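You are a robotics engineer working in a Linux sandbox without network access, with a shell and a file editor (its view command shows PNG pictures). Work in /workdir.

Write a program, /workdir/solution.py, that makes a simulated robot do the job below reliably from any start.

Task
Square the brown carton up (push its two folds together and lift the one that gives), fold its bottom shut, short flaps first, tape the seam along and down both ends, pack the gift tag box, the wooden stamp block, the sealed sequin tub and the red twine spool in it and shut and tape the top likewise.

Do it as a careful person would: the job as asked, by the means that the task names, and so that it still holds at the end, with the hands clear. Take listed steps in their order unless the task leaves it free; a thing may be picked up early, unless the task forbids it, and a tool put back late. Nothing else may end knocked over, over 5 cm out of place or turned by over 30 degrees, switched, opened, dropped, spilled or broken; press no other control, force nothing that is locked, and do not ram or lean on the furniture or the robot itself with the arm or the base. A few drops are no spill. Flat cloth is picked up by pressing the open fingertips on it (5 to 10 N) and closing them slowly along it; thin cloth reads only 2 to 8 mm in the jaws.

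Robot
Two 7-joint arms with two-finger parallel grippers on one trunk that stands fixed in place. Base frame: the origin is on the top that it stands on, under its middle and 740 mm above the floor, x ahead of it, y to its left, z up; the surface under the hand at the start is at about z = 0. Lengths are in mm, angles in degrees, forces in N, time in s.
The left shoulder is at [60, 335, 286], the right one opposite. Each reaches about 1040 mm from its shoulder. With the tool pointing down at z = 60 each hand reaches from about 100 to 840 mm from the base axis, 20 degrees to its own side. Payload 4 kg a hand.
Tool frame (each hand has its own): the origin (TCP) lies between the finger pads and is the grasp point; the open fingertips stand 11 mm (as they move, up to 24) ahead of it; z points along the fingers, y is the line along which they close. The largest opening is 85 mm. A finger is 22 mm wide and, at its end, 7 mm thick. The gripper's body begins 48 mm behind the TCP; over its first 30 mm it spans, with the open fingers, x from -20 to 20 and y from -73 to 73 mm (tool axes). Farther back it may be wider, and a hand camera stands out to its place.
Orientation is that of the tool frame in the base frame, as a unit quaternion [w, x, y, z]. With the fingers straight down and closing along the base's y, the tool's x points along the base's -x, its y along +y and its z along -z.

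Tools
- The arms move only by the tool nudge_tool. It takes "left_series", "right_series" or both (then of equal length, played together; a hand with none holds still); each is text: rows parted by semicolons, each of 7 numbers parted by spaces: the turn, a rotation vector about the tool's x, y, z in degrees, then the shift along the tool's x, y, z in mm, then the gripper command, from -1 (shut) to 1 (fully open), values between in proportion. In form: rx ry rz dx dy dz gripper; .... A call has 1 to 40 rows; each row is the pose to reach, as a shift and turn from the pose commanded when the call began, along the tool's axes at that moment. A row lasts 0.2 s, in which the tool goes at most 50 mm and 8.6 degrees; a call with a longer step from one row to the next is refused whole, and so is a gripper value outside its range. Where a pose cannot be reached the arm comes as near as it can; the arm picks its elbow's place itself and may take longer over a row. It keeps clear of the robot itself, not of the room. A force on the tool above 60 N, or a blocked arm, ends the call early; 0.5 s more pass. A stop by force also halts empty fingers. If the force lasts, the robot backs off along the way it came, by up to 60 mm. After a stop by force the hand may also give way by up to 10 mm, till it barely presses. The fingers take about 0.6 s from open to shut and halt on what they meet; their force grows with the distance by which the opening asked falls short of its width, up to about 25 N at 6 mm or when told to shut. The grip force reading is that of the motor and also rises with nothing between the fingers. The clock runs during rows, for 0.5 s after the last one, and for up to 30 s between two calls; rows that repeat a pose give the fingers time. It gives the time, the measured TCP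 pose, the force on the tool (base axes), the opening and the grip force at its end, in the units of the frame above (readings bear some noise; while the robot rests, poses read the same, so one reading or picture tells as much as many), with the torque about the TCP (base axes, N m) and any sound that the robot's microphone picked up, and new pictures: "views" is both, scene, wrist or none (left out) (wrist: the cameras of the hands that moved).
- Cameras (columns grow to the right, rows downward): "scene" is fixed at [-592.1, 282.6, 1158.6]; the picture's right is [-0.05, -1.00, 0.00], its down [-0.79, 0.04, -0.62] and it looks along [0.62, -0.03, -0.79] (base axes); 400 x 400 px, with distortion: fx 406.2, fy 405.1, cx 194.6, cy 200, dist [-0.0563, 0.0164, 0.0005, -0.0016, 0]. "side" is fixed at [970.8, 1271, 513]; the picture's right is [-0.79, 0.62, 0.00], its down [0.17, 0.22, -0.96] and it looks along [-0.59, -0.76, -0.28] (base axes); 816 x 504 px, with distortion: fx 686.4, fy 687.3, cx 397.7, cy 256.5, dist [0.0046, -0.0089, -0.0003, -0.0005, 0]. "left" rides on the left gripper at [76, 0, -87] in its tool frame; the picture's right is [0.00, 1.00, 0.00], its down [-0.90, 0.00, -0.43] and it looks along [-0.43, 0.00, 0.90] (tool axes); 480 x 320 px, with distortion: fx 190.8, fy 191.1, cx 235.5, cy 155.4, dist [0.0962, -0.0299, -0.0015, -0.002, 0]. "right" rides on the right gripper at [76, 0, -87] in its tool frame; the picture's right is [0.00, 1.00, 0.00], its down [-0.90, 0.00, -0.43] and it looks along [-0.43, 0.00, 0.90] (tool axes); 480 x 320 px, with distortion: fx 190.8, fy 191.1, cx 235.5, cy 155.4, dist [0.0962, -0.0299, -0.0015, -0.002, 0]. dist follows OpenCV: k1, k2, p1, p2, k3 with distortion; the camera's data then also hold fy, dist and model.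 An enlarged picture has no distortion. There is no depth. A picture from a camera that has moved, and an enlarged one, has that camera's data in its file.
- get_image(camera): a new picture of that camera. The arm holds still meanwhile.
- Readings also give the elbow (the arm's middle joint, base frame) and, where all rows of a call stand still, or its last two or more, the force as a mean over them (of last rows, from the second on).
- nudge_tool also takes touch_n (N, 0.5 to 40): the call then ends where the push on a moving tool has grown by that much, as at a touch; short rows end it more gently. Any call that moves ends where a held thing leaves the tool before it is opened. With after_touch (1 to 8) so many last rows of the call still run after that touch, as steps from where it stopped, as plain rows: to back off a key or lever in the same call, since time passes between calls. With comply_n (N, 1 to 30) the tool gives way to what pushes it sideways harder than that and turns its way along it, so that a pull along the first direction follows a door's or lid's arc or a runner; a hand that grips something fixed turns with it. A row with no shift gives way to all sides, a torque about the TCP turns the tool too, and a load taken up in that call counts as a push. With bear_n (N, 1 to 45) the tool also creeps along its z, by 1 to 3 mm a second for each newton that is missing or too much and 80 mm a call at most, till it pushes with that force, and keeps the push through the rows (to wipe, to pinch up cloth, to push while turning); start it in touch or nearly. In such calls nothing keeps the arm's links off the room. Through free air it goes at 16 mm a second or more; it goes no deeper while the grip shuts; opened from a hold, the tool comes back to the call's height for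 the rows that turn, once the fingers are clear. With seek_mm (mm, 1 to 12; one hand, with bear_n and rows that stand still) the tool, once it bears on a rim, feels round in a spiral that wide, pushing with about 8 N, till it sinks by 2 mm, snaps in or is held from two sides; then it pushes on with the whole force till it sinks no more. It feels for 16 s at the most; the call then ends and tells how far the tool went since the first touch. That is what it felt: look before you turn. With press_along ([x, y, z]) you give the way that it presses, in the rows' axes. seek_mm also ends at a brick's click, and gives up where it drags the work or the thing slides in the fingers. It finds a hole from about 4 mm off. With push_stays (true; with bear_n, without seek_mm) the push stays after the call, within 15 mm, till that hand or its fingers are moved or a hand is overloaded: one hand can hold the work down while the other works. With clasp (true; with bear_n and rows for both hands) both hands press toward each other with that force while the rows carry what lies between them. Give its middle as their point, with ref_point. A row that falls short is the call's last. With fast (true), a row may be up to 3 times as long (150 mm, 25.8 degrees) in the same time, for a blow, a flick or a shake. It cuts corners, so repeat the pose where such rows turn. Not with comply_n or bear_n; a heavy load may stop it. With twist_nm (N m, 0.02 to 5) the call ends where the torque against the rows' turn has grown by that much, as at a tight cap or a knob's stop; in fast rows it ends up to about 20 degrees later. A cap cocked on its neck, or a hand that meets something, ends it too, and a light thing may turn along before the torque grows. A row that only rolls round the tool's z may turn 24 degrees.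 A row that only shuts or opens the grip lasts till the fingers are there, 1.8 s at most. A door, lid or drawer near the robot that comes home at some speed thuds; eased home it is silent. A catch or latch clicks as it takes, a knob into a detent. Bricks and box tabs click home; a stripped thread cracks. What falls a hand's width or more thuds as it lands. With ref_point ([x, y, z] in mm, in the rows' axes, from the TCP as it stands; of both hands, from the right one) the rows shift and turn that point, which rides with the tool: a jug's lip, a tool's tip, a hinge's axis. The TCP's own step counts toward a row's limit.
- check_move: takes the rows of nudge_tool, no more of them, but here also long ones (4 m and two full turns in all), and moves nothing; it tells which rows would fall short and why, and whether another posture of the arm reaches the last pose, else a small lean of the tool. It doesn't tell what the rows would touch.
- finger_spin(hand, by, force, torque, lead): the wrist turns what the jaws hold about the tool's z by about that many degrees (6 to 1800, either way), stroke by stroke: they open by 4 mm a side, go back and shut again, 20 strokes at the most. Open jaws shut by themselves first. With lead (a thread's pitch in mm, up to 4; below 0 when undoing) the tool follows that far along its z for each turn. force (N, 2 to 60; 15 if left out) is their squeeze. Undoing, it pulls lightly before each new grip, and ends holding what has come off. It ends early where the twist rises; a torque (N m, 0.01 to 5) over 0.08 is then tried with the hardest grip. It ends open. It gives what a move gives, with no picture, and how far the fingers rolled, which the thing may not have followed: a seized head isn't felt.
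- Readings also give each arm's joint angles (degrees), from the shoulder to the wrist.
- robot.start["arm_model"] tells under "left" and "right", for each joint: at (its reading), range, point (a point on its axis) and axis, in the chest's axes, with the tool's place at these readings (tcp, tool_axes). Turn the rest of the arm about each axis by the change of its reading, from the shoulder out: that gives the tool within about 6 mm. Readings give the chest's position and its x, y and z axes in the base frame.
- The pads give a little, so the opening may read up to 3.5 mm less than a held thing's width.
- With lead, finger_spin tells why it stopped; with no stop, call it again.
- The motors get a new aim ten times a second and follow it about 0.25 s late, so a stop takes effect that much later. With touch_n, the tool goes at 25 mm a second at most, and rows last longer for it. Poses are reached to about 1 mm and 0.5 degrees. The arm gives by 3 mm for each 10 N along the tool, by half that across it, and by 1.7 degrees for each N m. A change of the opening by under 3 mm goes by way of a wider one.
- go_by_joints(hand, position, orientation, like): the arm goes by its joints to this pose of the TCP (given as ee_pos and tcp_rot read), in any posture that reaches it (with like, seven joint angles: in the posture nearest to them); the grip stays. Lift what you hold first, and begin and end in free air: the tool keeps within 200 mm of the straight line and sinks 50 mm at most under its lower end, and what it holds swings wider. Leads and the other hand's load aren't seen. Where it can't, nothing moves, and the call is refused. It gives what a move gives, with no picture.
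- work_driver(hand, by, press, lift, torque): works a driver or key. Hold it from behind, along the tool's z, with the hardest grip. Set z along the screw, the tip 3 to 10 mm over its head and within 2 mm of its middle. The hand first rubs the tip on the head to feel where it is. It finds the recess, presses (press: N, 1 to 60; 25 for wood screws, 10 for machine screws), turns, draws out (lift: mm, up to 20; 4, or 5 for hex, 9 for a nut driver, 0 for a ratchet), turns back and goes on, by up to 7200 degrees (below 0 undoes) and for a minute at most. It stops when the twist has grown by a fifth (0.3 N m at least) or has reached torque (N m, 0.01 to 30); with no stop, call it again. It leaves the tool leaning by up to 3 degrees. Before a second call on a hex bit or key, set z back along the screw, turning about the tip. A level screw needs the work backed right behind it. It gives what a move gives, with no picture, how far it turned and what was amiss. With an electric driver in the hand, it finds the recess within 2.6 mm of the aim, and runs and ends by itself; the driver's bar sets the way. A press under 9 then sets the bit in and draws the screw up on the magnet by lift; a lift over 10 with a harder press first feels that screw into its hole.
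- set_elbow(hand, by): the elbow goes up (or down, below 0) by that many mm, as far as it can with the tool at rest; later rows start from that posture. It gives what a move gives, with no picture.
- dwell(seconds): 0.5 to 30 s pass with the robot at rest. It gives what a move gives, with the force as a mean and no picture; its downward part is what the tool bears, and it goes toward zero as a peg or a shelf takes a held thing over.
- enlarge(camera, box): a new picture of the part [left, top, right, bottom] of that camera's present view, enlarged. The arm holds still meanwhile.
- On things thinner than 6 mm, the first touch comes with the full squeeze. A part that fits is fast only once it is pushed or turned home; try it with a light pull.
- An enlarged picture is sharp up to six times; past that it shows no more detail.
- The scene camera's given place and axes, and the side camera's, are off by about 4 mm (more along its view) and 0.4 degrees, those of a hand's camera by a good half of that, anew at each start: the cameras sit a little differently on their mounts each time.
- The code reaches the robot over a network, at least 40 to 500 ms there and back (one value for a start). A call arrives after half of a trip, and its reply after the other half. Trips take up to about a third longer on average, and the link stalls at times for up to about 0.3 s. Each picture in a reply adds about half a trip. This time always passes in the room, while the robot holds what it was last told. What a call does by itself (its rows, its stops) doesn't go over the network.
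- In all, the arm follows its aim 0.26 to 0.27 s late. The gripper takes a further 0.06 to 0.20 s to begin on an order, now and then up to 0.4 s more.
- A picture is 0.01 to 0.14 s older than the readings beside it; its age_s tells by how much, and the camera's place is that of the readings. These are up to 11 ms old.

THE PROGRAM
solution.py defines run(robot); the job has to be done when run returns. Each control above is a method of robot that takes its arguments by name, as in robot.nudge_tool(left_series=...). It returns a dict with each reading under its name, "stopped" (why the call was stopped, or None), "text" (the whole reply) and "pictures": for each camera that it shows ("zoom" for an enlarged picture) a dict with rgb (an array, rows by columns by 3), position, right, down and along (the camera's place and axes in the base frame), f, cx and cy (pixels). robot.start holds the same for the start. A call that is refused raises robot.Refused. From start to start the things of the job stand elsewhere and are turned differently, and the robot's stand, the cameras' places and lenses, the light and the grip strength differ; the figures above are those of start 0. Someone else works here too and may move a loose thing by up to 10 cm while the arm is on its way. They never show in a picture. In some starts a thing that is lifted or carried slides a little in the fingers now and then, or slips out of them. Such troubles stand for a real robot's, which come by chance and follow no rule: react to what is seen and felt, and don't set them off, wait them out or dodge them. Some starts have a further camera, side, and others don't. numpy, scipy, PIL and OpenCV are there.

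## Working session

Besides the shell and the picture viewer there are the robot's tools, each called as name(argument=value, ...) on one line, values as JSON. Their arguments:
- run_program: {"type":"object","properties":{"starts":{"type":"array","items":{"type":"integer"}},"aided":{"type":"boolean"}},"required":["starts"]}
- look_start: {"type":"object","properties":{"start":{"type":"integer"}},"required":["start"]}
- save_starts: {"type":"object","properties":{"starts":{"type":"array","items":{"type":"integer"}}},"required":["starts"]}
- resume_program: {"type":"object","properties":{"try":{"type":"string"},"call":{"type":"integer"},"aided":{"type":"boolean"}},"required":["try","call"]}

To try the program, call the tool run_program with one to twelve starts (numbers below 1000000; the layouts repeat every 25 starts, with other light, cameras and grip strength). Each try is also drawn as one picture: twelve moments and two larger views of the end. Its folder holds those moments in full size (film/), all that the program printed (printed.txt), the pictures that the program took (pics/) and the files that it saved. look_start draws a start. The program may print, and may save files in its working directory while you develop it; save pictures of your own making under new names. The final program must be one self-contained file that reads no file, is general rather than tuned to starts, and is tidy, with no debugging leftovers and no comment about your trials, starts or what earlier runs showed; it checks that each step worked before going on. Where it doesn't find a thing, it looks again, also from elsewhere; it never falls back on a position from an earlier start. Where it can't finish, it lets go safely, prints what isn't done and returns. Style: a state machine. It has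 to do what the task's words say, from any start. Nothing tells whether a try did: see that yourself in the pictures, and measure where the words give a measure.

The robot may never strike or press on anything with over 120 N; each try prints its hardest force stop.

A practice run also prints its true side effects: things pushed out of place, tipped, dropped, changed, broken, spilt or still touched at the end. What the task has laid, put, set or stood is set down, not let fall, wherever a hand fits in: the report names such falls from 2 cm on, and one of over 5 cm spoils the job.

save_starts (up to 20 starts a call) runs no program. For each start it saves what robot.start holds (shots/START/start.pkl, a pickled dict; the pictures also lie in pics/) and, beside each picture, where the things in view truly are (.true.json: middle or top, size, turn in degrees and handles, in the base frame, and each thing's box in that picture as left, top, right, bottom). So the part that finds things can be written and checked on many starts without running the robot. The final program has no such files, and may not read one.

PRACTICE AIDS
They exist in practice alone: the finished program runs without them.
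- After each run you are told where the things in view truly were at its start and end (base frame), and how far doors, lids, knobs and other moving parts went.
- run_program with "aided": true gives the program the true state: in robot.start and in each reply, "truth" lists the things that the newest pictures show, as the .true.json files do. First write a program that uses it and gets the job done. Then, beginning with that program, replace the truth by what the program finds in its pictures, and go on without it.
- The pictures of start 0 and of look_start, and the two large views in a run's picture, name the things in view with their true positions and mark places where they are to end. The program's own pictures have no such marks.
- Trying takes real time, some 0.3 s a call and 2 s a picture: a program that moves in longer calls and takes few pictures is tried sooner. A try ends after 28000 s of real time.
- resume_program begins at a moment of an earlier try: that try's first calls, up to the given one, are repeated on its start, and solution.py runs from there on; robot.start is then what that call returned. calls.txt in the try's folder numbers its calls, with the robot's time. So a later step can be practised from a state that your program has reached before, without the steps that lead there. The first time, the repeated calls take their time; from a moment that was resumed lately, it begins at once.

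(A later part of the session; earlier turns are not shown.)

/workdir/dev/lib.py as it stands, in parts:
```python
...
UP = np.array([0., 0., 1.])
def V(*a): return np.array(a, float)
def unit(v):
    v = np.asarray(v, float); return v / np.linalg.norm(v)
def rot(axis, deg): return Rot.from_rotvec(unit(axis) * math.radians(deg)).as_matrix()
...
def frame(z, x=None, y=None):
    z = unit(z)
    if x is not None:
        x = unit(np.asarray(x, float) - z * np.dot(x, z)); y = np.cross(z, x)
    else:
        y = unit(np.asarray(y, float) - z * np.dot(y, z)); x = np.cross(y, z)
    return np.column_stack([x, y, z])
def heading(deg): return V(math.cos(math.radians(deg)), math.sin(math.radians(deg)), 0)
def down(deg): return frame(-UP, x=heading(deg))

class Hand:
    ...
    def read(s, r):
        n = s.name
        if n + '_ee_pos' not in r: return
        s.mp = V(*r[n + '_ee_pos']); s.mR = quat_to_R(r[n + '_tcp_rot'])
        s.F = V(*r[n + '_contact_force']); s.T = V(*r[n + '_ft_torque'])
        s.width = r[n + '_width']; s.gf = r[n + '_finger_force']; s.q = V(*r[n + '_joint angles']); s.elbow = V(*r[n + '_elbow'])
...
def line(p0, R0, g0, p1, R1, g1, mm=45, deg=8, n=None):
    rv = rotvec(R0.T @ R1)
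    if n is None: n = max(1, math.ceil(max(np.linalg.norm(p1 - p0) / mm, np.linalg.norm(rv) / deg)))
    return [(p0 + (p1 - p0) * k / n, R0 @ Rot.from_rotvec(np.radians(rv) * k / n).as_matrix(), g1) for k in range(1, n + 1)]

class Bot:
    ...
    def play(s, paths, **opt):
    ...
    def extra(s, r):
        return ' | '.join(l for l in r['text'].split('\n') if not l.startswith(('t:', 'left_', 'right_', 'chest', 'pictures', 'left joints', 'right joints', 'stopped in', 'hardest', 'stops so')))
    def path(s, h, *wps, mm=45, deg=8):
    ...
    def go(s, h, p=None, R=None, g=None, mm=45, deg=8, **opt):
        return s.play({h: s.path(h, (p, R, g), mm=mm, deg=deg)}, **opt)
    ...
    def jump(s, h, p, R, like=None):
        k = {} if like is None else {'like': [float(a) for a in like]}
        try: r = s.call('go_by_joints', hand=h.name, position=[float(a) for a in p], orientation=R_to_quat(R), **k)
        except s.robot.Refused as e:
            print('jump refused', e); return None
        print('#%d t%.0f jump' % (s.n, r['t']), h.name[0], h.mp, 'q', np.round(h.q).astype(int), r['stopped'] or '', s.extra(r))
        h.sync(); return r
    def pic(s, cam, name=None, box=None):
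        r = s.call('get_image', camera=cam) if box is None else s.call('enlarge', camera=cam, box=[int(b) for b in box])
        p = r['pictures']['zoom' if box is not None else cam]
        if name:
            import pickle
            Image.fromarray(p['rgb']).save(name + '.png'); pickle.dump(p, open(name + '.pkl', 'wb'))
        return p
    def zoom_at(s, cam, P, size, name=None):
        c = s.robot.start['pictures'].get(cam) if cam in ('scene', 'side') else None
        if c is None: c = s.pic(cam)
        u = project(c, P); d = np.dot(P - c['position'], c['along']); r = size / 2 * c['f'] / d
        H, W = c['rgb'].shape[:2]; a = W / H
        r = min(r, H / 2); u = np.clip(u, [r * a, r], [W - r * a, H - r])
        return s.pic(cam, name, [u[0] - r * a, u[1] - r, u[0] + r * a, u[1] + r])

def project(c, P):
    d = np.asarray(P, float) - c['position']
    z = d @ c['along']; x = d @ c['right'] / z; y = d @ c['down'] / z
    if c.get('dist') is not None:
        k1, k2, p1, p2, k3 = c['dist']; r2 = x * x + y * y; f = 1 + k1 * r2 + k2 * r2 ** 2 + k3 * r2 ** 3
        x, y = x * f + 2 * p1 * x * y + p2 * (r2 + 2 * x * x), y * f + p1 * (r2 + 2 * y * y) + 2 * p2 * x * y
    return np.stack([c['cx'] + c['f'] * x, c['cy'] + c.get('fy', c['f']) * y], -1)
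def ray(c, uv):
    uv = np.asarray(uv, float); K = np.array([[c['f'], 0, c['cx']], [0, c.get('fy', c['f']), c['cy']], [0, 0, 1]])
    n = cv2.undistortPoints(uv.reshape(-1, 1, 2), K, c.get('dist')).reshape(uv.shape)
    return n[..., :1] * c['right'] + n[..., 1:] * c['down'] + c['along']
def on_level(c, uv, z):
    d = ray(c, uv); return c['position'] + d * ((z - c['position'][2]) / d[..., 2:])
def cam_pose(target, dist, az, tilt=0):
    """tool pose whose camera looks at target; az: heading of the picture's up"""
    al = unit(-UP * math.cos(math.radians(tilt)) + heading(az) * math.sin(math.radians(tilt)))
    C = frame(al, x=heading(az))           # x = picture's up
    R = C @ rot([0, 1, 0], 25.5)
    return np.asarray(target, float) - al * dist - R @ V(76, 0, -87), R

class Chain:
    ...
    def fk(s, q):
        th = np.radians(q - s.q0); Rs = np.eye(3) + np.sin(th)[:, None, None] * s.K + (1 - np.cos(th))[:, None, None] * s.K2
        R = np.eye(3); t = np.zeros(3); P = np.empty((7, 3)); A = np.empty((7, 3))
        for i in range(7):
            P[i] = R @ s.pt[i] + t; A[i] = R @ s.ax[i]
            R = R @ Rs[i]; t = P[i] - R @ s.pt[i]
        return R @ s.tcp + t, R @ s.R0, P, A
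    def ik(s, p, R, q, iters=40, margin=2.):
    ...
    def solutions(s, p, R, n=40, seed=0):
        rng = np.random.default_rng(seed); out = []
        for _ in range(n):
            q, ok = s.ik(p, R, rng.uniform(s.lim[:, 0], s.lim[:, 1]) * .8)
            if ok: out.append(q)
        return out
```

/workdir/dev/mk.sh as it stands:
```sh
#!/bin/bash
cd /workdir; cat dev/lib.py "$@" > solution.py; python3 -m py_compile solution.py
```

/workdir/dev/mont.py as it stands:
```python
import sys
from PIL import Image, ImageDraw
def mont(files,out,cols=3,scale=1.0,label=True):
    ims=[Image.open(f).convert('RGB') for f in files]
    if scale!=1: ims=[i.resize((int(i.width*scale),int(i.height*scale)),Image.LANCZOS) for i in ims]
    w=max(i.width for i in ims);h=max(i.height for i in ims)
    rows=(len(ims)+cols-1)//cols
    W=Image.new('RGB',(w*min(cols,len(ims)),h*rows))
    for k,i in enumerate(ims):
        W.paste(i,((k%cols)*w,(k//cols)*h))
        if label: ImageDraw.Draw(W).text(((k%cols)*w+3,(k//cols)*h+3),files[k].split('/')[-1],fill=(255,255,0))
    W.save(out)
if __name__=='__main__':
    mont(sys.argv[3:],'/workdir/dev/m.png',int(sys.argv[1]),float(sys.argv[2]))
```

```bash
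cd /workdir; cat > dev/geo.py <<'E'
exec(open('/workdir/dev/lib.py').read())
import pickle, glob, os
def tri(obs):
    A=np.zeros((3,3));b=np.zeros(3)
    for c,u in obs:
        d=unit(ray(c,u)); M=np.eye(3)-np.outer(d,d); A+=M;b+=M@c['position']
    return np.linalg.solve(A,b)
def uv(p): return V((p[0]+p[1])/2**.5,(p[0]-p[1])/2**.5,p[2])
def xy(u,v,z=0): return V((u+v)/2**.5,(u-v)/2**.5,z)
def start(i): return pickle.load(open(f'/workdir/shots/{i}/start.pkl','rb'))
def load(f): return pickle.load(open(f,'rb'))
def topview(c,x0,x1,y0,y1,z=0,res=2.):
    xs=np.arange(x1,x0,-res); ys=np.arange(y1,y0,-res)
    X,Y=np.meshgrid(xs,ys,indexing='ij'); P=np.stack([X,Y,np.full_like(X,z)],-1)
    U=project(c,P).astype(np.float32)
    d=P-c['position']; zz=d@c['along']; bad=(zz<1)|(np.hypot(d@c['right'],d@c['down'])>1.6*zz)
    U[bad]=-10
    return cv2.remap(c['rgb'],U[...,0],U[...,1],cv2.INTER_LINEAR)
E
cat > dev/t.py <<'E'
exec(open('dev/geo.py').read())
S={i:start(i)['pictures'] for i in range(25)}
# pole: planes from pixel lines
lines=[(S[6]['side'],(1005-816,510-504),(1085-816,790-504)),(S[23]['side'],(1332-816,1012-1008),(1280-816,1215-1008)),(S[1]['side'],(526,3),(486,150)),(S[5]['side'],(494,565-504),(459,700-504)),(S[2]['scene'],(822-800,50),(995-800,310)),(S[4]['scene'],(248,450-400),(234,668-400)),(S[7]['scene'],(1260-1200,715-400),(1400-1200,703-400))]
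for z in (110,400,700):
    A=[];b=[]
    for c,a,e in lines:
        n=unit(np.cross(ray(c,a),ray(c,e))); A.append(n[:2]); b.append(n@c['position']-n[2]*z)
    s=np.linalg.lstsq(np.array(A),np.array(b),rcond=None); print(z,s[0],np.array(A)@s[0]-b)
print('neck',tri([(S[5]['side'],(494,563-504)),(S[4]['scene'],(248,446-400)),(S[2]['scene'],(815-800,47))]))
print('head',tri([(S[5]['side'],(486,524-504)),(S[0]['scene'],(358,68)),(S[7]['scene'],(20,655-400))]))
print('bracket rear',tri([(S[6]['side'],(1035-816,803-504)),(S[23]['side'],(1314-816,1213-1008)),(S[2]['scene'],(972-800,345))]))
print('bracket front',tri([(S[6]['side'],(1138-816,778-504)),(S[23]['side'],(1243-816,1232-1008)),(S[2]['scene'],(1027-800,293))]))
ims=[]
for i in [0,1,2,3,4,5,6,7,8,9,10,11,23,12,13]:
    im=topview(S[i]['scene'],-600,1000,-1000,1000,res=5.).copy()
    cv2.putText(im,str(i),(5,20),0,.7,(255,255,0),2)
    P=np.array([xy(850,-260),xy(850,520),xy(-450,520),xy(-450,-260)])
    cv2.polylines(im,[np.stack([(1000-P[:,1])/5,(1000-P[:,0])/5],-1).astype(np.int32)],True,(255,0,0))
    ims.append(im)
ims+=[ims[0]*0]
Image.fromarray(np.vstack([np.hstack(ims[k:k+4]) for k in range(0,16,4)])).save('dev/m.png')
E
python3 dev/t.py
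```

```text
110 [-12.2  -4.4] [-0.6 -5.   6.8  5.5  4.3 10.5 10.9]
400 [-80.5  -4.3] [ 1.3 -5.7  5.8  5.5  3.4  3.8  5.8]
700 [-151.1   -4.2] [ 3.1 -6.4  4.7  5.4  2.5 -3.2  0.5]
neck [-159.     0.6  728.7]
head [-121.1   30.9  841.8]
bracket rear [-80.3   0.6 119.7]
bracket front [ 70.8   4.  109.3]
```

View /workdir/dev/m.png

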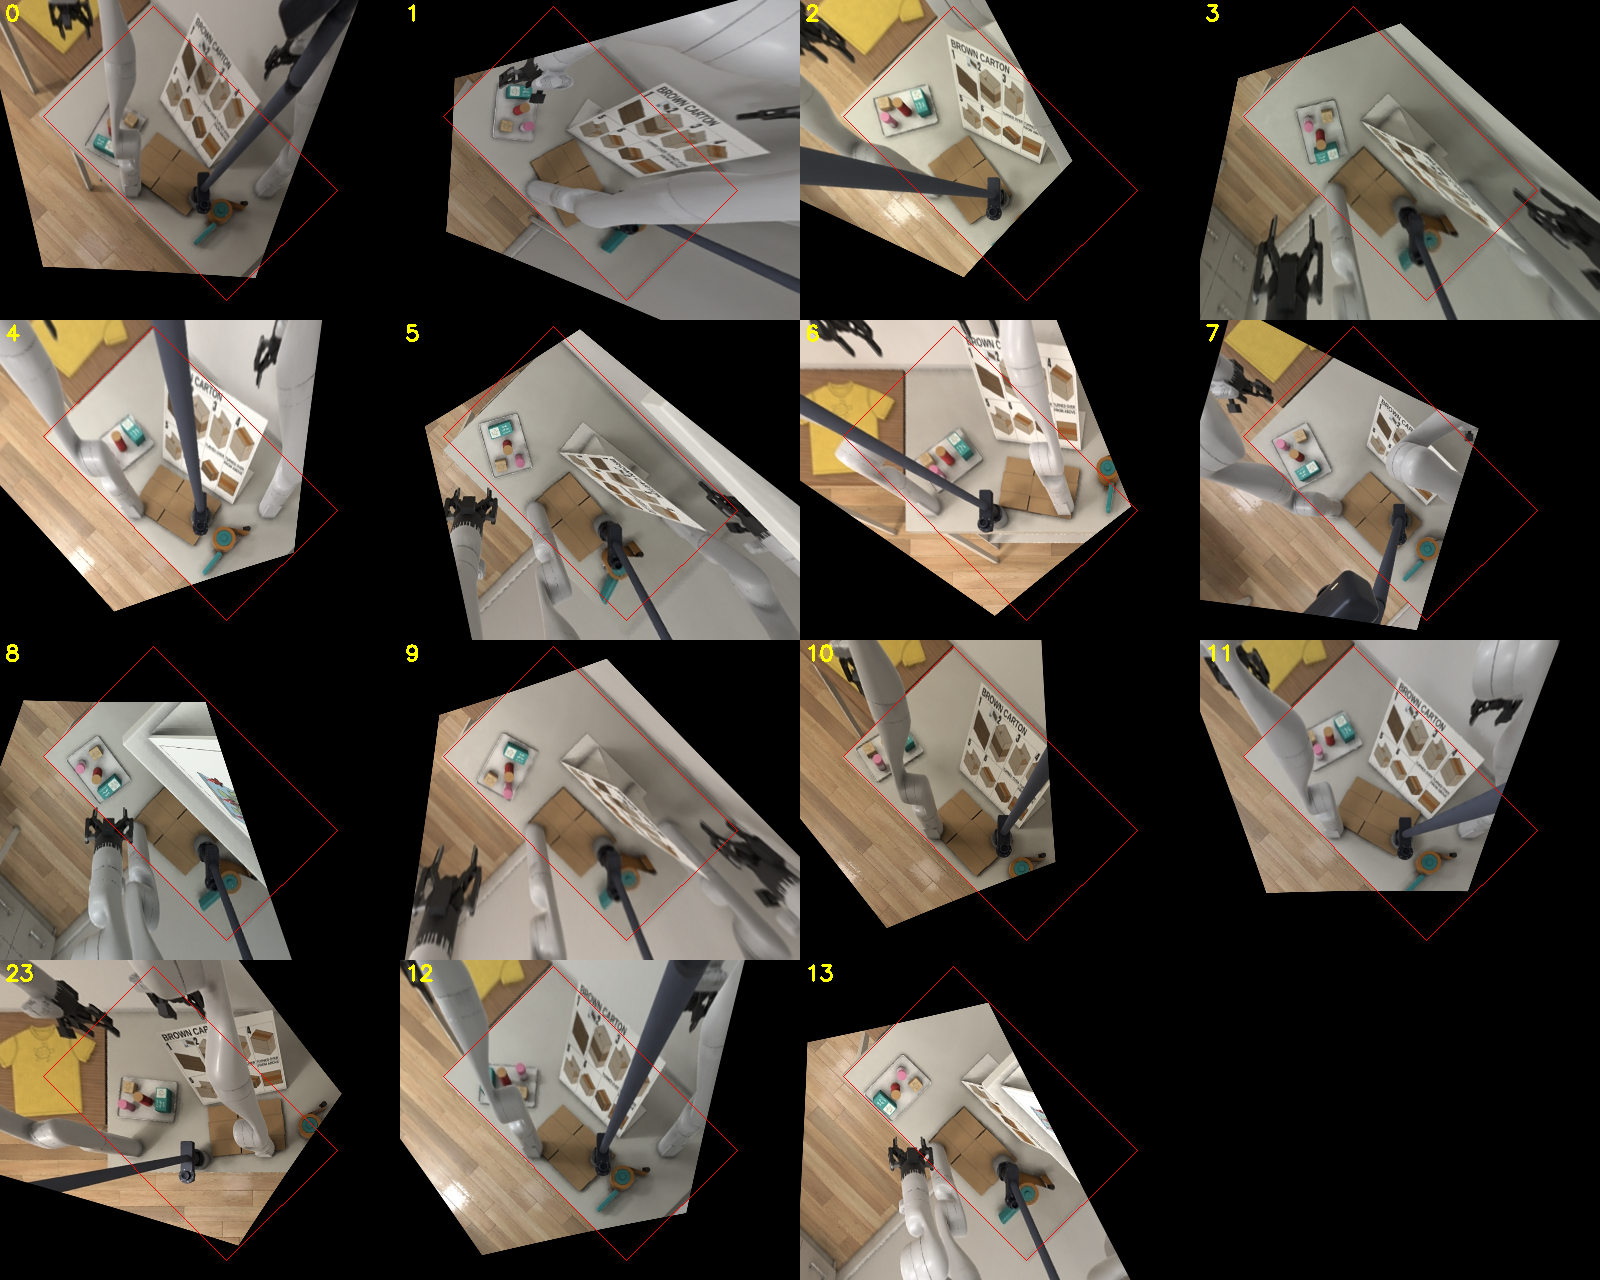

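```bash
cd /workdir; cat >> dev/lib.py <<'E'

# ---------------------------------------------------------------- collision model and planner
HAND_BALLS = np.array([[0, 0, -140, 45], [0, 0, -100, 42], [0, 0, -68, 26], [76, 0, -92, 24], [45, 0, -110, 20], [-45, 0, -100, 24],
                       [55, 28, -165, 24], [55, -28, -165, 24]], float)
def hand_balls(width):
    w = width / 2; tip = 24 - 13 * (width / 85) ** 2
    B = [[0, s * y, z, r] for s in (1, -1) for y, z, r in ((w + 4, tip - 9, 10), (w + 6, tip - 28, 12), (w * .7 + 20, tip - 55, 20), (w * .4 + 28, -80, 24))]
    return np.r_[HAND_BALLS, B]
class Box:
    def __init__(s, centre, half, R=np.eye(3), name=''):
        s.c = np.asarray(centre, float); s.h = np.asarray(half, float); s.R = R; s.name = name
    def dist(s, P):
        d = np.abs((P - s.c) @ s.R) - s.h
        return np.linalg.norm(np.maximum(d, 0), axis=-1) + np.minimum(d.max(-1), 0)
class Rod:
    def __init__(s, a, b, r, name=''):
        s.a = np.asarray(a, float); s.d = np.asarray(b, float) - s.a; s.r = r; s.name = name
    def dist(s, P):
        t = np.clip((P - s.a) @ s.d / max(s.d @ s.d, 1e-9), 0, 1)
        return np.linalg.norm(P - s.a - t[..., None] * s.d, axis=-1) - s.r
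class Balls:
    def __init__(s, B, name=''): s.B = B; s.name = name
    def dist(s, P): return (np.linalg.norm(P[..., None, :] - s.B[:, :3], axis=-1) - s.B[:, 3]).min(-1)
MAST = [Rod([-12, 0, 110], [-159, 0, 729], 22, 'mast'), Rod([-159, 0, 729], [-120, 0, 860], 60, 'head'),
        Box([-15, 0, 105], [92, 28, 20], name='bracket'), Rod([0, 0, 0], [0, 0, 50], 48, 'foot')]
def room(origin, yaw):
    """origin: the table's front right corner; yaw: heading along its front edge toward the left end"""
    a = heading(yaw); b = heading(yaw - 90); R = np.column_stack([a, -b, UP])
    def box(u0, u1, v0, v1, z0, z1, n): return Box(origin + a * (u0 + u1) / 2 + b * (v0 + v1) / 2 + UP * (z0 + z1) / 2, [(u1 - u0) / 2, (v1 - v0) / 2, (z1 - z0) / 2], R, n)
    return [box(0, 2400, 0, 800, -200, 0, 'table'), box(-1000, 3000, 790, 1200, -800, 2000, 'wall'), box(-500, -10, -2000, 1000, -800, 2000, 'endwall'),
            box(0, 1350, 490, 800, 705, 1100, 'shelf')]
def leaflet(c, yaw):
    a = heading(yaw); n = heading(yaw + 90)      # n: from its foot toward its back
    c = V(c[0], c[1], 0); foot = c - n * 96; top = c + n * 60 + UP * 265; e = unit(top - foot)
    return [Box((foot + top) / 2, [210, np.linalg.norm(top - foot) / 2, 4], np.column_stack([a, e, np.cross(a, e)]), 'leaflet'),
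            Box(c + n * 40 + UP * 60, [200, 56, 60], np.column_stack([a, n, UP]), 'leaflet')]
def arm_balls(ch, q, tool):
    p, R, P, A = ch.fk(q)
    B = [np.r_[P[1] + (P[3] - P[1]) * t, r] for t, r in ((.2, 60), (.35, 50), (.5, 46), (.65, 48), (.82, 56), (1, 64))]
    B += [np.r_[P[3] + (P[5] - P[3]) * t, r] for t, r in ((.22, 54), (.42, 44), (.62, 40), (.8, 46), (1, 54))]
    B += [np.r_[P[5] + (P[6] - P[5]) * t, r] for t, r in ((.35, 46), (.7, 40))]
    return np.r_[np.array(B), np.c_[tool[:, :3] @ R.T + p, tool[:, 3]]]
def pedestal(ch): return Rod(ch.pt[0] * [1, 1, 0], ch.pt[0] * [1, 1, 0] + UP * 286, 58, 'pedestal')
def clearance(ch, q, tool, obstacles, why=False):
    B = arm_balls(ch, q, tool); P = B[:, :3]; r = B[:, 3]
    out = [((o.dist(P) - r), o.name) for o in obstacles]
    out.append((np.r_[np.full(9, 1e3), pedestal(ch).dist(P[9:]) - r[9:]], 'own base'))
    out.append((np.r_[np.full(12, 1e3), Balls(B[:5]).dist(P[12:]) - r[12:]], 'own arm'))
    d, n = min(out, key=lambda e: e[0].min())
    return (d.min(), n, int(d.argmin())) if why else d.min()
def rrt(q0, q1, free, lim, seed=0, tries=3000):
    rng = np.random.default_rng(seed)
    def link(a, b):
        n = int(np.abs(b - a).max() / 3) + 1
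        ks = sorted(range(1, n + 1), key=lambda k: -(k & -k))
        return all(free(a + (b - a) * k / n) for k in ks)
    if link(q0, q1): return [q0, q1]
    trees = [([q0], [-1]), ([q1], [-1])]
    def grow(tr, q):
        i = int(np.linalg.norm(np.array(tr[0]) - q, axis=1).argmin()); d = q - tr[0][i]; n = np.linalg.norm(d)
        new = q if n <= 35 else tr[0][i] + d * 35 / n
        if not link(tr[0][i], new): return None
        tr[0].append(new); tr[1].append(i); return n <= 35
    def trace(tr):
        i = len(tr[0]) - 1; out = []
        while i >= 0: out.append(tr[0][i]); i = tr[1][i]
        return out
    for k in range(tries):
        a, b = trees[k % 2], trees[1 - k % 2]
        q = rng.uniform(lim[:, 0], lim[:, 1]) if k % 4 < 2 else np.clip(q0 + (q1 - q0) * rng.uniform() + rng.normal(0, 35, 7), lim[:, 0], lim[:, 1])
        if grow(a, q) is None: continue
        got = False
        while got is False: got = grow(b, a[0][-1])
        if got:
            path = trace(trees[0])[::-1] + trace(trees[1])[1:]
            for _ in range(80):
                if len(path) < 3: break
                i, j = sorted(rng.choice(len(path) - 1, 2, replace=False)); s, t = rng.uniform(size=2)
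                x = path[i] + (path[i + 1] - path[i]) * s; y = path[j] + (path[j + 1] - path[j]) * t
                if link(x, y): path = path[:i + 1] + [x, y] + path[j + 1:]
            out = [path[0]]; i = 0
            while i < len(path) - 1:
                i = next(j for j in range(len(path) - 1, i, -1) if j == i + 1 or link(path[i], path[j])); out.append(path[i])
            return out
    return None
class World:
    def __init__(s, b, start=None):
        s.b = b; st = start or b.robot.start
        s.ch = {n: Chain(st, n) for n in ('left', 'right')}; s.fixed = list(MAST); s.loose = {}; s.held = {'left': np.zeros((0, 4)), 'right': np.zeros((0, 4))}
    def tool(s, h): return np.r_[hand_balls(h.width), s.held[h.name]]
    def obstacles(s, h, other=True):
        o = s.b.R if h is s.b.L else s.b.L; ch = s.ch[o.name]
        return s.fixed + [x for v in s.loose.values() for x in v] + [pedestal(ch)] + ([Balls(arm_balls(ch, o.q, s.tool(o)), 'other arm')] if other else [])
    def postures(s, h, p, R, n=40):
        ch = s.ch[h.name]; obs = s.obstacles(h); tool = s.tool(h); S = ch.solutions(p, R, n)
        q, ok = ch.ik(p, R, h.q)
        if ok: S.append(q)
        def score(q):
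            m = np.minimum(q - ch.lim[:, 0], ch.lim[:, 1] - q).min()
            return min(clearance(ch, q, tool[:8], obs), 50) * 3 + min(m, 25) * 3 - np.linalg.norm(q - h.q) * .3
        return sorted([q for q in S if clearance(ch, q, tool, obs) > 3], key=score, reverse=True)
    def travel(s, h, p, R, q=None, margin=20):
        ch = s.ch[h.name]; obs = s.obstacles(h); tool = s.tool(h)
        for g in ([q] if q is not None else s.postures(h, p, R)[:4]):
            m = min(margin, clearance(ch, h.q, tool, obs) - 1, clearance(ch, g, tool, obs) - 1)
            path = rrt(h.q, g, lambda q: clearance(ch, q, tool, obs) > m, ch.lim * .97)
            if path: break
        else:
            print('no way'); return False
        print('travel', h.name, np.round(g), 'margin', round(m), len(path))
        for a, e in zip(path, path[1:]):
            n = int(np.abs(e - a).max() / 45) + 1
            for k in range(1, n + 1):
                w = a + (e - a) * k / n; pp, RR = (p, R) if (e is path[-1] and k == n) else ch.fk(w)[:2]
                r = s.b.jump(h, pp, RR, like=w)
                if r is None or np.abs(h.q - w).max() > 3: print('   wanted', np.round(w))
        return True
def true_world(b):
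    w = World(b); T = b.truth
    fam_b = T['order tray']['centre'][1] < 300
    w.fixed += room(V(-58, -845, 0), 90) if fam_b else room(V(-710, -190, 0) / 2 ** .5, 45)
    t = T['carton leaflet']; w.loose['leaflet'] = leaflet(t['centre'], t['yaw'])
    t = T['order tray']; w.loose['tray'] = [Box(V(*t['centre'][:2], 32), [100, 140, 32], rot(UP, t['yaw']), 'tray')]
    return w
E
cat > dev/e1.py <<'E'
def run(robot):
    b = Bot(robot); w=true_world(b)
    N=V(-20,-175,29)
    b.go(b.L, V(400,400,380))
    for az,d,tilt,T in [(-45,260,0,V(-170,-90,29))]:
        p,R = cam_pose(T, d, az, tilt)
        w.travel(b.L,p,R)
        b.pic('left','g1')
        b.zoom_at('left',V(-134,-77,29),240,'g2')
        b.zoom_at('left',N,110,'g3')
    b.go(b.R, V(330,-250,320)); b.go(b.R, V(250,-200,330))
    k=4
    for az,d,tilt in [(135,200,10),(170,200,45),(-135,220,45)]:
        p,R = cam_pose(N, d, az, tilt)
        if w.travel(b.R,p,R):
            b.zoom_at('right',N,110,'g%d'%k); k+=1
E
dev/mk.sh dev/e1.py
```

```text
(no output)
```

run_program(starts=[3], aided=true)

```text
start 3: the program ran to its end; ended at 33 s after 12 calls; force stops 0; side effects: none; picture: runs/011_start3/film.png
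truly, at the start (base frame, mm): brown carton middle [113.0, 198.0, 2.0], turned -135.0 degrees; gift tag box middle [264.0, 372.0, 20.0], turned 107.0 degrees; brown carton inside top [82.0, 230.0, 79.0], turned -135.0 degrees; wooden stamp block middle [440.0, 370.0, 16.0], turned 100.0 degrees; sealed sequin tub middle [412.0, 459.0, 29.0], turned 104.0 degrees; red twine spool middle [344.0, 402.0, 34.0], turned -76.0 degrees; carton leaflet middle [325.0, -14.0, 133.0], turned -135.0 degrees; order tray middle [351.0, 394.0, 5.0], turned 104.0 degrees
truly, at the end (base frame, mm): brown carton middle [113.0, 198.0, 2.0], turned -135.0 degrees; gift tag box middle [264.0, 372.0, 20.0], turned 107.0 degrees; brown carton inside top [82.0, 230.0, 79.0], turned -135.0 degrees; wooden stamp block middle [440.0, 370.0, 16.0], turned 100.0 degrees; sealed sequin tub middle [412.0, 459.0, 29.0], turned 104.0 degrees; red twine spool middle [344.0, 402.0, 34.0], turned -76.0 degrees; teal tape gun middle [-134.0, -77.0, 29.0], turned -45.0 degrees; brown carton right wall middle [-18.0, 67.0, 4.0], turned to 2.0 degrees (shut 90.0, open 0.0); brown carton right top flap middle [42.0, 7.0, 4.0], turned to -0.0 degrees (shut 90.0, open 0.0); brown carton back wall middle [7.0, 92.0, 11.0], turned to 178.0 degrees (shut 90.0, open 0.0); brown carton back bottom flap middle [-56.0, 155.0, 11.0], turned to 0.0 degrees (shut 90.0, open 0.0); carton leaflet middle [325.0, -14.0, 133.0], turned -135.0 degrees; brown carton back top flap middle [70.0, 29.0, 11.0], turned to 0.0 degrees (shut 90.0, open 0.0); brown carton front bottom flap middle [50.0, 261.0, 2.0], turned to 0.0 degrees (shut 90.0, open 0.0)
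truly, parts that move: brown carton back wall turns from 90 (shut) to 0 (open) degrees: 178 at the start, 178 to 178 on the way, 178 at the end; brown carton back bottom flap turns from 90 (shut) to 0 (open) degrees: 0 at the start, 0 to 0 on the way, 0 at the end; brown carton back top flap turns from 90 (shut) to 0 (open) degrees: 0 at the start, 0 to 0 on the way, 0 at the end; brown carton front bottom flap turns from 90 (shut) to 0 (open) degrees: 0 at the start, 0 to 0 on the way, 0 at the end; brown carton right top flap turns from 90 (shut) to 0 (open) degrees: -0 at the start, -0 to -0 on the way, -0 at the end; brown carton right wall turns from 90 (shut) to 0 (open) degrees: 2 at the start, 2 to 2 on the way, 2 at the end; brown carton right bottom flap turns from 90 (shut) to 0 (open) degrees: -0 at the start, -0 to -0 on the way, -0 at the end
#1 t1 l [401.4 400.  379.5] err 1.5/0.2 F [ 1.2 -0.2  0.1] w 85.1 q [   8    4   21   89   -2   87 -166]  
travel left [  -3.  -51. -104.   96.  -30.   59.  -55.] margin 20 4
#2 t12 jump l [326.  180.5 760.1] q [  66  -29   -6   80 -131  -75   16]  
   wanted [  18.  -32.   -9.   80.    5.   59. -133.]
jump refused it found no way there; nothing moved
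   wanted [ 28. -69. -40.  71.  11.  32. -99.]
#4 t28 jump l [-213.9 -153.9  465. ] q [ 12 -63 -75  88 -14  44 -74]  
#5 t30 jump l [-191.7  -67.3  176.8] q [  -2  -51 -104   96  -30   58  -55]  
#11 t31 r [ 328.2 -250.4  320.8] err 2.0/0.4 F [ 0.3 -0.3 -0.3] w 85.1 q [ -93  -36  -63  106  -32   92 -146]  
#12 t33 r [ 249.1 -200.5  330.2] err 1.0/0.2 F [-0.3  0.   0.2] w 85.1 q [ -75  -44  -48  111  -31  100 -150]  
no way
no way
no way
```

```bash
cd /workdir; python3 dev/mont.py 2 1.6 runs/011_start3/g{1,2,3}.png
```

```text
(no output)
```

View /workdir/dev/m.png

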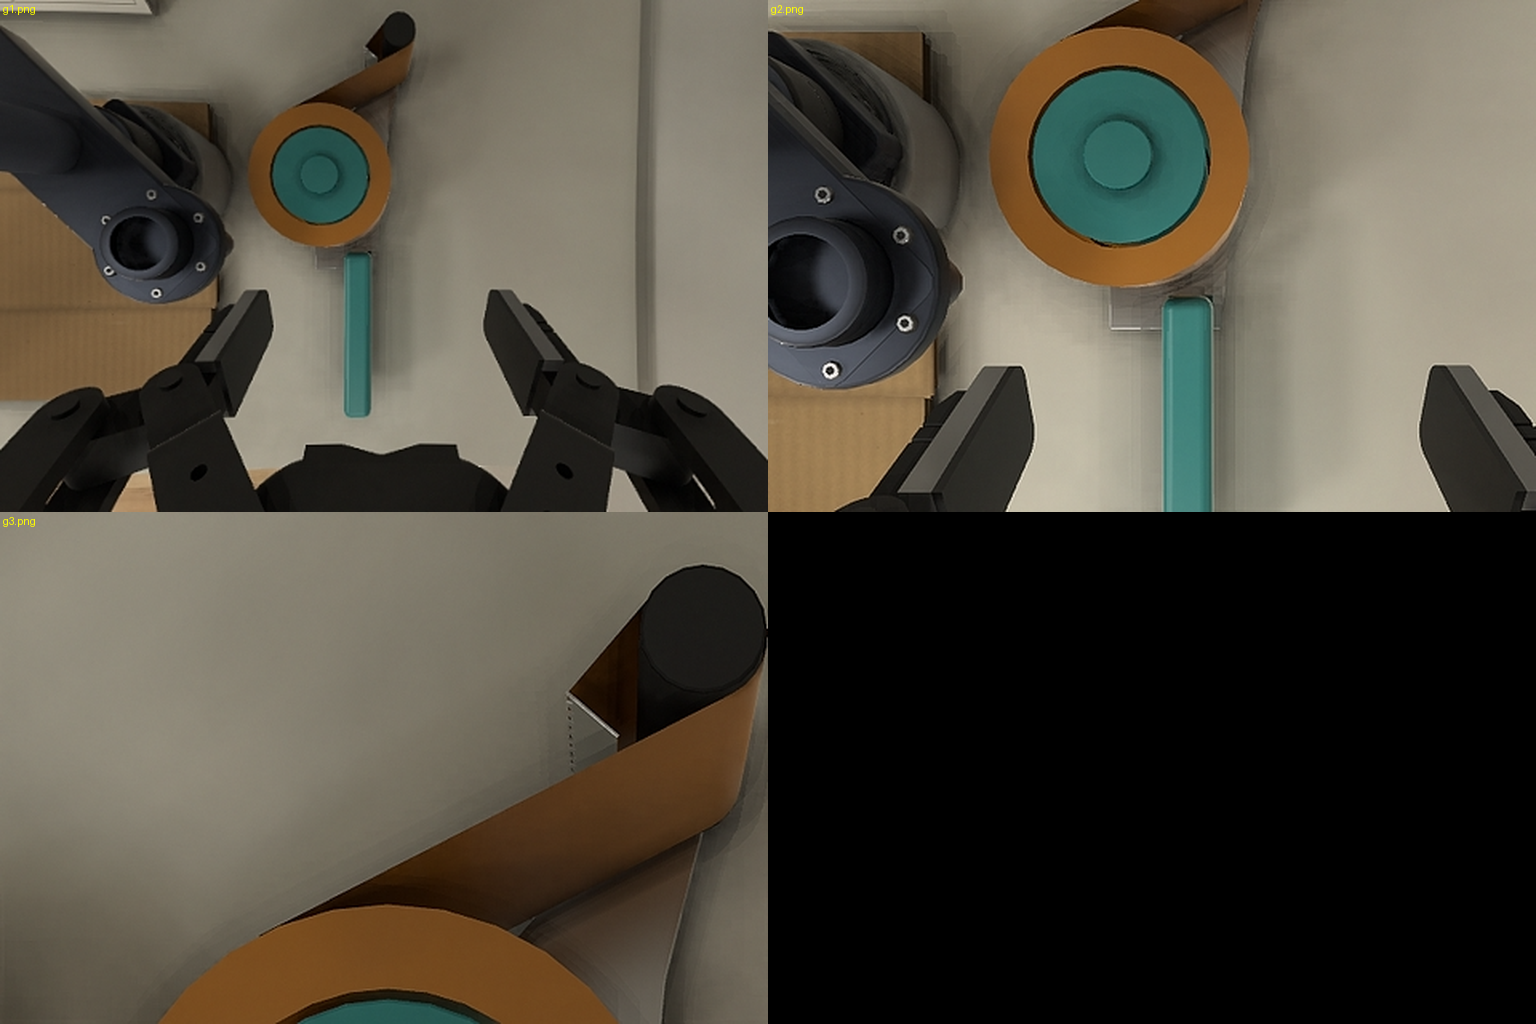

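```bash
cd /workdir; cat > dev/t.py <<'E'
exec(open('dev/geo.py').read())
D='runs/011_start3/'
g1,g2,g3=[load(D+f'g{i}.pkl') for i in (1,2,3)]
H=V(-213,-23,0); ex=heading(-45); ey=heading(45)
def G(c,u,z):
    P=on_level(c,V(*u)/1.6,z); return V((P-H)@ex,(P-H)@ey,z)
print('cam',g1['position'],(g1['position']-H)@ex,(g1['position']-H)@ey)
for z in (44,): print('handle',[G(g1,u,z) for u in [(344,253),(371,253),(344,416),(371,416)]])
for z in (53,): print('roll',[G(g2,u,z) for u in [(990-768,157),(1249-768,157),(1119-768,27),(1119-768,286)]])
print('hub',[G(g2,u,54) for u in [(1032-768,157),(1208-768,157)]],[G(g2,u,58) for u in [(1084-768,155),(1151-768,155),(1118-768,121),(1118-768,189)]])
for z in (55,): print('roller',[G(g3,u,z) for u in [(641,630-512),(766,630-512),(703,565-512),(703,691-512)]])
print('blade',G(g3,(567,693-512),55),G(g3,(619,737-512),55))
print('plate',[G(g2,u,2) for u in [(1110-768,329),(1222-768,329),(1110-768,288),(1247-768,80),(1260-768,2)]],G(g3,(700,833-512),2),G(g3,(530,920-512),2))
print('tape low',G(g3,(735,808-512),5),'tape',G(g3,(260,936-512),53),G(g3,(750,678-512),53))
print('endwall',uv(on_level(g1,V(640,200)/1.6,0)))
E
python3 dev/t.py
```

```text
cam [-169.9  -89.9  287.8] 77.78174593052023 -16.829141392239833
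handle [array([74.3,  8.7, 44. ]), array([ 74.2, -12.8,  44. ]), array([-52.5,   8.6,  44. ]), array([-52.8, -12.4,  44. ])]
roll [array([133.4,  78.6,  53. ]), array([132.9, -28.5,  53. ]), array([186.9,  25. ,  53. ]), array([79.8, 25.6, 53. ])]
hub [array([133.1,  60.9,  54. ]), array([132.8, -11.5,  54. ])] [array([132.9,  38.6,  58. ]), array([132.8,  11.4,  58. ]), array([146.6,  24.7,  58. ]), array([119. ,  24.9,  58. ])]
roller [array([237.7, -23.1,  55. ]), array([237.7, -46.6,  55. ]), array([249.9, -34.8,  55. ]), array([226.2, -34.7,  55. ])]
blade [225.9  -9.2  55. ] [217.6 -18.9  55. ]
plate [array([58.6, 39.5,  2. ]), array([ 58.3, -16.9,   2. ]), array([79.2, 39.3,  2. ]), array([183.6, -30.1,   2. ]), array([222.9, -36.9,   2. ])] [227.2 -37.9   2. ] [207.2   1.4   2. ]
tape low [231.3 -45.7   5. ] tape [181.4  49.3  53. ] [229.9 -43.8  53. ]
endwall [-421.9  -14.4    0. ]
```

```bash
cd /workdir
cat >> dev/lib.py <<'E'
def brief(b, keys=('carton',)):
    out = []
    for n, t in sorted(b.truth.items()):
        if any(k in n for k in keys):
            if 'now' in t: out.append('%s=%d' % (n.replace('brown carton ', '').replace(' flap', '').replace('bottom', 'B').replace('top', 'T'), t['now']))
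            elif 'centre' in t and 'leaflet' not in n: out.append('%s %s yaw %d tilt %d' % (n, np.round(t['centre']).astype(int).tolist(), t['yaw'], t['tilt']))
    print('   ', ', '.join(out))
def snap(b, name, P=V(150, 150, 80), size=520, cam='scene', keys=('carton',)):
    b.truth = {k: v for k, v in b.truth.items() if 'now' not in v}
    b.zoom_at(cam, P, size, name); brief(b, keys)
E
cat > dev/e2.py <<'E'
def run(robot):
    b = Bot(robot); w=true_world(b)
    t=b.truth['brown carton']; c=V(*t['centre'])*[1,1,0]; yaw=t['yaw']; ex=heading(yaw)
    b.go(b.R, V(330,-250,320)); b.go(b.R, V(250,-150,330))
    b.go(b.R, V(170,100,300), down(170))
    P=c+ex*10
    R=down(yaw-90)
    b.go(b.R, P+UP*200, R)
    b.go(b.R, P+UP*40)
    b.go(b.R, P+UP*10, touch_n=8)
    c1=V(110,175,0); rows=[]
    z=b.R.p[2]
    b.play({b.R:b.path(b.R,(P+V(-20,20,z),None),(c1+heading(-180)*10+UP*z,down(-270)),mm=10,deg=3)})
    snap(b,'a1')
    b.go(b.R, b.R.p+UP*60, g=-1)
    t=b.truth['brown carton']; c=V(*t['centre'])*[1,1,0]; yaw=t['yaw']; ex=heading(yaw)
    b.go(b.R, c-ex*135+UP*70, down(yaw-90),0)
    b.go(b.R, c-ex*135+UP*10, touch_n=3)
    b.go(b.R, b.R.p+UP*2)
    Rl=frame(-UP*math.cos(.5)-ex*math.sin(.5), x=-ex)
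    Rl=frame(-UP, x=ex)
    w.travel(b.L,c+ex*285+UP*150,Rl)
    snap(b,'a2')
E
dev/mk.sh dev/e2.py
```

```text
(no output)
```

run_program(starts=[3], aided=true)

```text
start 3: the program crashed; ended at 7 s after 8 calls; force stops 0; side effects: none; picture: runs/012_start3/film.png
truly, at the start (base frame, mm): brown carton middle [113.0, 198.0, 2.0], turned -135.0 degrees; gift tag box middle [264.0, 372.0, 20.0], turned 107.0 degrees; brown carton inside top [82.0, 230.0, 79.0], turned -135.0 degrees; wooden stamp block middle [440.0, 370.0, 16.0], turned 100.0 degrees; sealed sequin tub middle [412.0, 459.0, 29.0], turned 104.0 degrees; red twine spool middle [344.0, 402.0, 34.0], turned -76.0 degrees; carton leaflet middle [325.0, -14.0, 133.0], turned -135.0 degrees; order tray middle [351.0, 394.0, 5.0], turned 104.0 degrees
truly, at the end (base frame, mm): brown carton middle [113.0, 198.0, 2.0], turned -135.0 degrees; gift tag box middle [264.0, 372.0, 20.0], turned 107.0 degrees; brown carton inside top [82.0, 230.0, 79.0], turned -135.0 degrees; wooden stamp block middle [440.0, 370.0, 16.0], turned 100.0 degrees; sealed sequin tub middle [412.0, 459.0, 29.0], turned 104.0 degrees; red twine spool middle [344.0, 402.0, 34.0], turned -76.0 degrees; carton leaflet middle [325.0, -14.0, 133.0], turned -135.0 degrees; order tray middle [351.0, 394.0, 5.0], turned 104.0 degrees; brown carton back top flap middle [70.0, 29.0, 11.0], turned to 0.0 degrees (shut 90.0, open 0.0); brown carton front top flap middle [176.0, 135.0, 2.0], turned to 0.0 degrees (shut 90.0, open 0.0); brown carton left top flap middle [198.0, 163.0, 8.0], turned to 0.0 degrees (shut 90.0, open 0.0); brown carton back wall middle [7.0, 92.0, 11.0], turned to 178.0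 degrees (shut 90.0, open 0.0)
truly, parts that move: brown carton back top flap turns from 90 (shut) to 0 (open) degrees: 0 at the start, 0 to 0 on the way, 0 at the end; brown carton front top flap turns from 90 (shut) to 0 (open) degrees: 0 at the start, 0 to 0 on the way, 0 at the end; brown carton left top flap turns from 90 (shut) to 0 (open) degrees: 0 at the start, 0 to 0 on the way, 0 at the end; brown carton back wall turns from 90 (shut) to 0 (open) degrees: 178 at the start, 178 to 178 on the way, 178 at the end
#1 t1 r [ 330.5 -249.   318.3] err 2.0/0.4 F [1.5 0.1 0.4] w 85.1 q [ -93  -36  -63  106  -32   91 -146]  
#2 t2 r [ 250.2 -150.1  330.9] err 0.9/0.5 F [ 0.1  0.1 -0.6] w 85.1 q [ -74  -47  -51  107  -36  104 -156]  
#3 t4 r [231.6 -92.1 322.6] err 203.0/7.7 F [ 0.5 -0.3 -0.3] w 85.1 q [ -78  -60  -46  104  -45  118 -156]  right hand out of reach, approached as far as the arm can: row 2 (row 2: the arm would meet the robot's body; short by 25.0 mm and 1.0 degrees)
#4 t5 r [231.8 -92.4 322.8] err 333.5/42.7 F [ 0.7 -0.4 -0.7] w 85.1 q [ -78  -60  -46  104  -45  117 -156]  right hand out of reach, approached as far as the arm can: row 1 (row 1: the arm would meet the robot's body; short by 42.0 mm and 5.0 degrees)
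#5 t5 r [231.8 -92.4 322.9] err 419.7/0.0 F [0.3 0.5 0.4] w 85.1 q [ -78  -60  -46  104  -45  117 -156]  right hand out of reach, approached as far as the arm can: row 1 (row 1: the arm would meet the robot's body; short by 43.0 mm and 0.0 degrees)
#6 t6 r [231.8 -92.4 322.8] err 440.4/0.0 F [1.1 0.2 0.8] w 85.1 q [ -78  -60  -46  104  -45  117 -156]  right hand out of reach, approached as far as the arm can: row 1 (row 1: the arm would meet the robot's body; short by 43.0 mm and 0.0 degrees)
#7 t7 r [231.8 -92.4 322.9] err 328.9/17.5 F [-0.3 -0.5 -0.7] w 85.1 q [ -78  -60  -46  104  -45  117 -156]  right hand out of reach, approached as far as the arm can: row 1 (row 1: the arm would meet the robot's body; short by 10.0 mm and 0.0 degrees)
Traceback (most recent call last):
  File "solution.py", line 308, in run
    b.play({b.R:b.path(b.R,(P+V(-20,20,z),None),(c1+heading(-180)*10+UP*z,down(-270)),mm=10,deg=3)})
    ~~~~~~^^^^^^^^^^^^^^^^^^^^^^^^^^^^^^^^^^^^^^^^^^^^^^^^^^^^^^^^^^^^^^^^^^^^^^^^^^^^^^^^^^^^^^^^^^
  File "solution.py", line 62, in play
    r = s.call('nudge_tool', **k, **opt)
  File "solution.py", line 54, in call
    return s.note(getattr(s.robot, name)(**k))
                  ~~~~~~~~~~~~~~~~~~~~~~^^^^^
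Refused: row 1 steps farther than a row can; nothing moved
```

```bash
cd /workdir; cat > dev/t.py <<'E'
exec(open('dev/geo.py').read())
st=start(3); L=Chain(st,'left');Rr=Chain(st,'right')
def sim(ch,q0,q1):
    p0,R0=ch.fk(q0)[:2]; p1,R1=ch.fk(q1)[:2]; q=q0
    for p,R,g in line(p0,R0,0,p1,R1,0,mm=10,deg=2): q,ok=ch.ik(p,R,q,margin=0)
    print('pred',np.round(q),'act',q1,'elb0',np.round(ch.fk(q0)[2][3]),'pred',np.round(ch.fk(q)[2][3]),'act',np.round(ch.fk(q1)[2][3]), 'mast',round(clearance(ch,q1,hand_balls(85),MAST)))
sim(Rr,V(-103,-28,-86,112,-30,72,-153),V(-93,-36,-63,106,-32,91,-146))
sim(Rr,V(-93,-36,-63,106,-32,91,-146),V(-74,-47,-51,107,-36,104,-156))
sim(Rr,V(-93,-36,-63,106,-32,91,-146),V(-61,-43,-41,116,-27,98,-156))
sim(Rr,V(-93,-36,-63,106,-32,91,-146),V(-74,-52,-37,117,-30,107,-140))
sim(Rr,V(-74,-47,-51,107,-36,104,-156),V(-78,-60,-46,104,-45,117,-156))
sim(Rr,V(-60,-43,-43,120,-28,94,-157),V(-50,-51,-39,124,-29,98,-175))
sim(L,V(*st['left_joint angles']),V(8,4,21,89,-1,87,-166))
sim(L,V(8,4,21,89,-1,87,-166),V(119,42,122,116,-30,114,-168))
sim(L,V(26,31,82,75,-30,118,-176),V(-2,68,38,100,-28,117,-156))
print([uv(p) for p in Rr.fk(V(-90,-30,-51,98,-24,102,-142))[2]])
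ims=[]
S={i:start(i)['pictures'] for i in range(25)}
def draw(c):
    im=c['rgb'].copy()
    for z in (726,):
        for a,b in [((-410,227),(850,227)),((850,227),(850,520)),((-410,227),(-410,520)),((-410,520),(850,520))]:
            P=np.array([xy(*(V(*a)+(V(*b)-V(*a))*t),z) for t in np.linspace(0,1,60)])
            d=P-c['position'];zz=d@c['along']; P=P[(zz>50)&(np.hypot(d@c['right'],d@c['down'])<1.5*zz)]
            for u in project(c,P): cv2.circle(im,(int(u[0]),int(u[1])),1,(255,0,0),-1)
    W=np.zeros((504,816,3),np.uint8); W[:im.shape[0],:im.shape[1]]=im; return W
w1=load('runs/006_start3/w1.pkl')
A=np.hstack([draw(S[i]['scene'])[:400,:400] for i in (5,8,9,13)]); B=np.hstack([draw(S[5]['side']),draw(w1)])[:,:1600]
Image.fromarray(np.vstack([A,B])).save('dev/m.png')
E
python3 dev/t.py
```

```text
pred [ -85.  -26.  -68.  106.  -24.   84. -159.] act [ -93.  -36.  -63.  106.  -32.   91. -146.] elb0 [  95. -130.  654.] pred [  34. -142.  662.] act [ 64. -78. 623.] mast 122
pred [ -74.  -47.  -51.  107.  -36.  104. -156.] act [ -74.  -47.  -51.  107.  -36.  104. -156.] elb0 [ 64. -78. 623.] pred [-34. -35. 570.] act [-33. -33. 569.] mast 6
pred [ -68.  -47.  -39.  116.  -29.  102. -148.] act [ -61.  -43.  -41.  116.  -27.   98. -156.] elb0 [ 64. -78. 623.] pred [-63. -42. 567.] act [-87. -80. 591.] mast 2
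pred [ -67.  -48.  -39.  117.  -29.  103. -148.] act [ -74.  -52.  -37.  117.  -30.  107. -140.] elb0 [ 64. -78. 623.] pred [-67. -42. 565.] act [-38. -11. 542.] mast -11
pred [ -72.  -54.  -52.  104.  -43.  109. -165.] act [ -78.  -60.  -46.  104.  -45.  117. -156.] elb0 [-33. -33. 569.] pred [-55.  -8. 532.] act [-23.  27. 492.] mast -4
pred [ -56.  -55.  -37.  124.  -30.  102. -167.] act [ -50.  -51.  -39.  124.  -29.   98. -175.] elb0 [-91. -82. 591.] pred [-138.  -45.  523.] act [-157.  -82.  547.] mast 5
pred [   8.    4.   21.   89.   -1.   87. -166.] act [   8.    4.   21.   89.   -1.   87. -166.] elb0 [133. 341. 700.] pred [ 92. 331. 705.] act [ 92. 331. 705.] mast 187
pred [ -62.  -37.  -65.  113.  -31.  110. -175.] act [ 119.   42.  122.  116.  -30.  114. -168.] elb0 [ 92. 331. 705.] pred [-68. 107. 619.] act [-65.  73. 595.] mast 9
pred [  -4.   67.   35.  100.  -28.  116. -158.] act [  -2.   68.   38.  100.  -28.  117. -156.] elb0 [264. 242. 643.] pred [448. 361. 447.] act [451. 350. 440.] mast 70
[array([-190.9,  275.8,  157.5]), array([-194.7,  272. ,  285.8]), array([-124.8,  193.1,  468.1]), array([-44.6, 118.5, 647.7]), array([-15.1, 321.5, 685.1]), array([ -2.9, 424.8, 705.4]), array([ -1.1, 421.6, 537.9])]
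```

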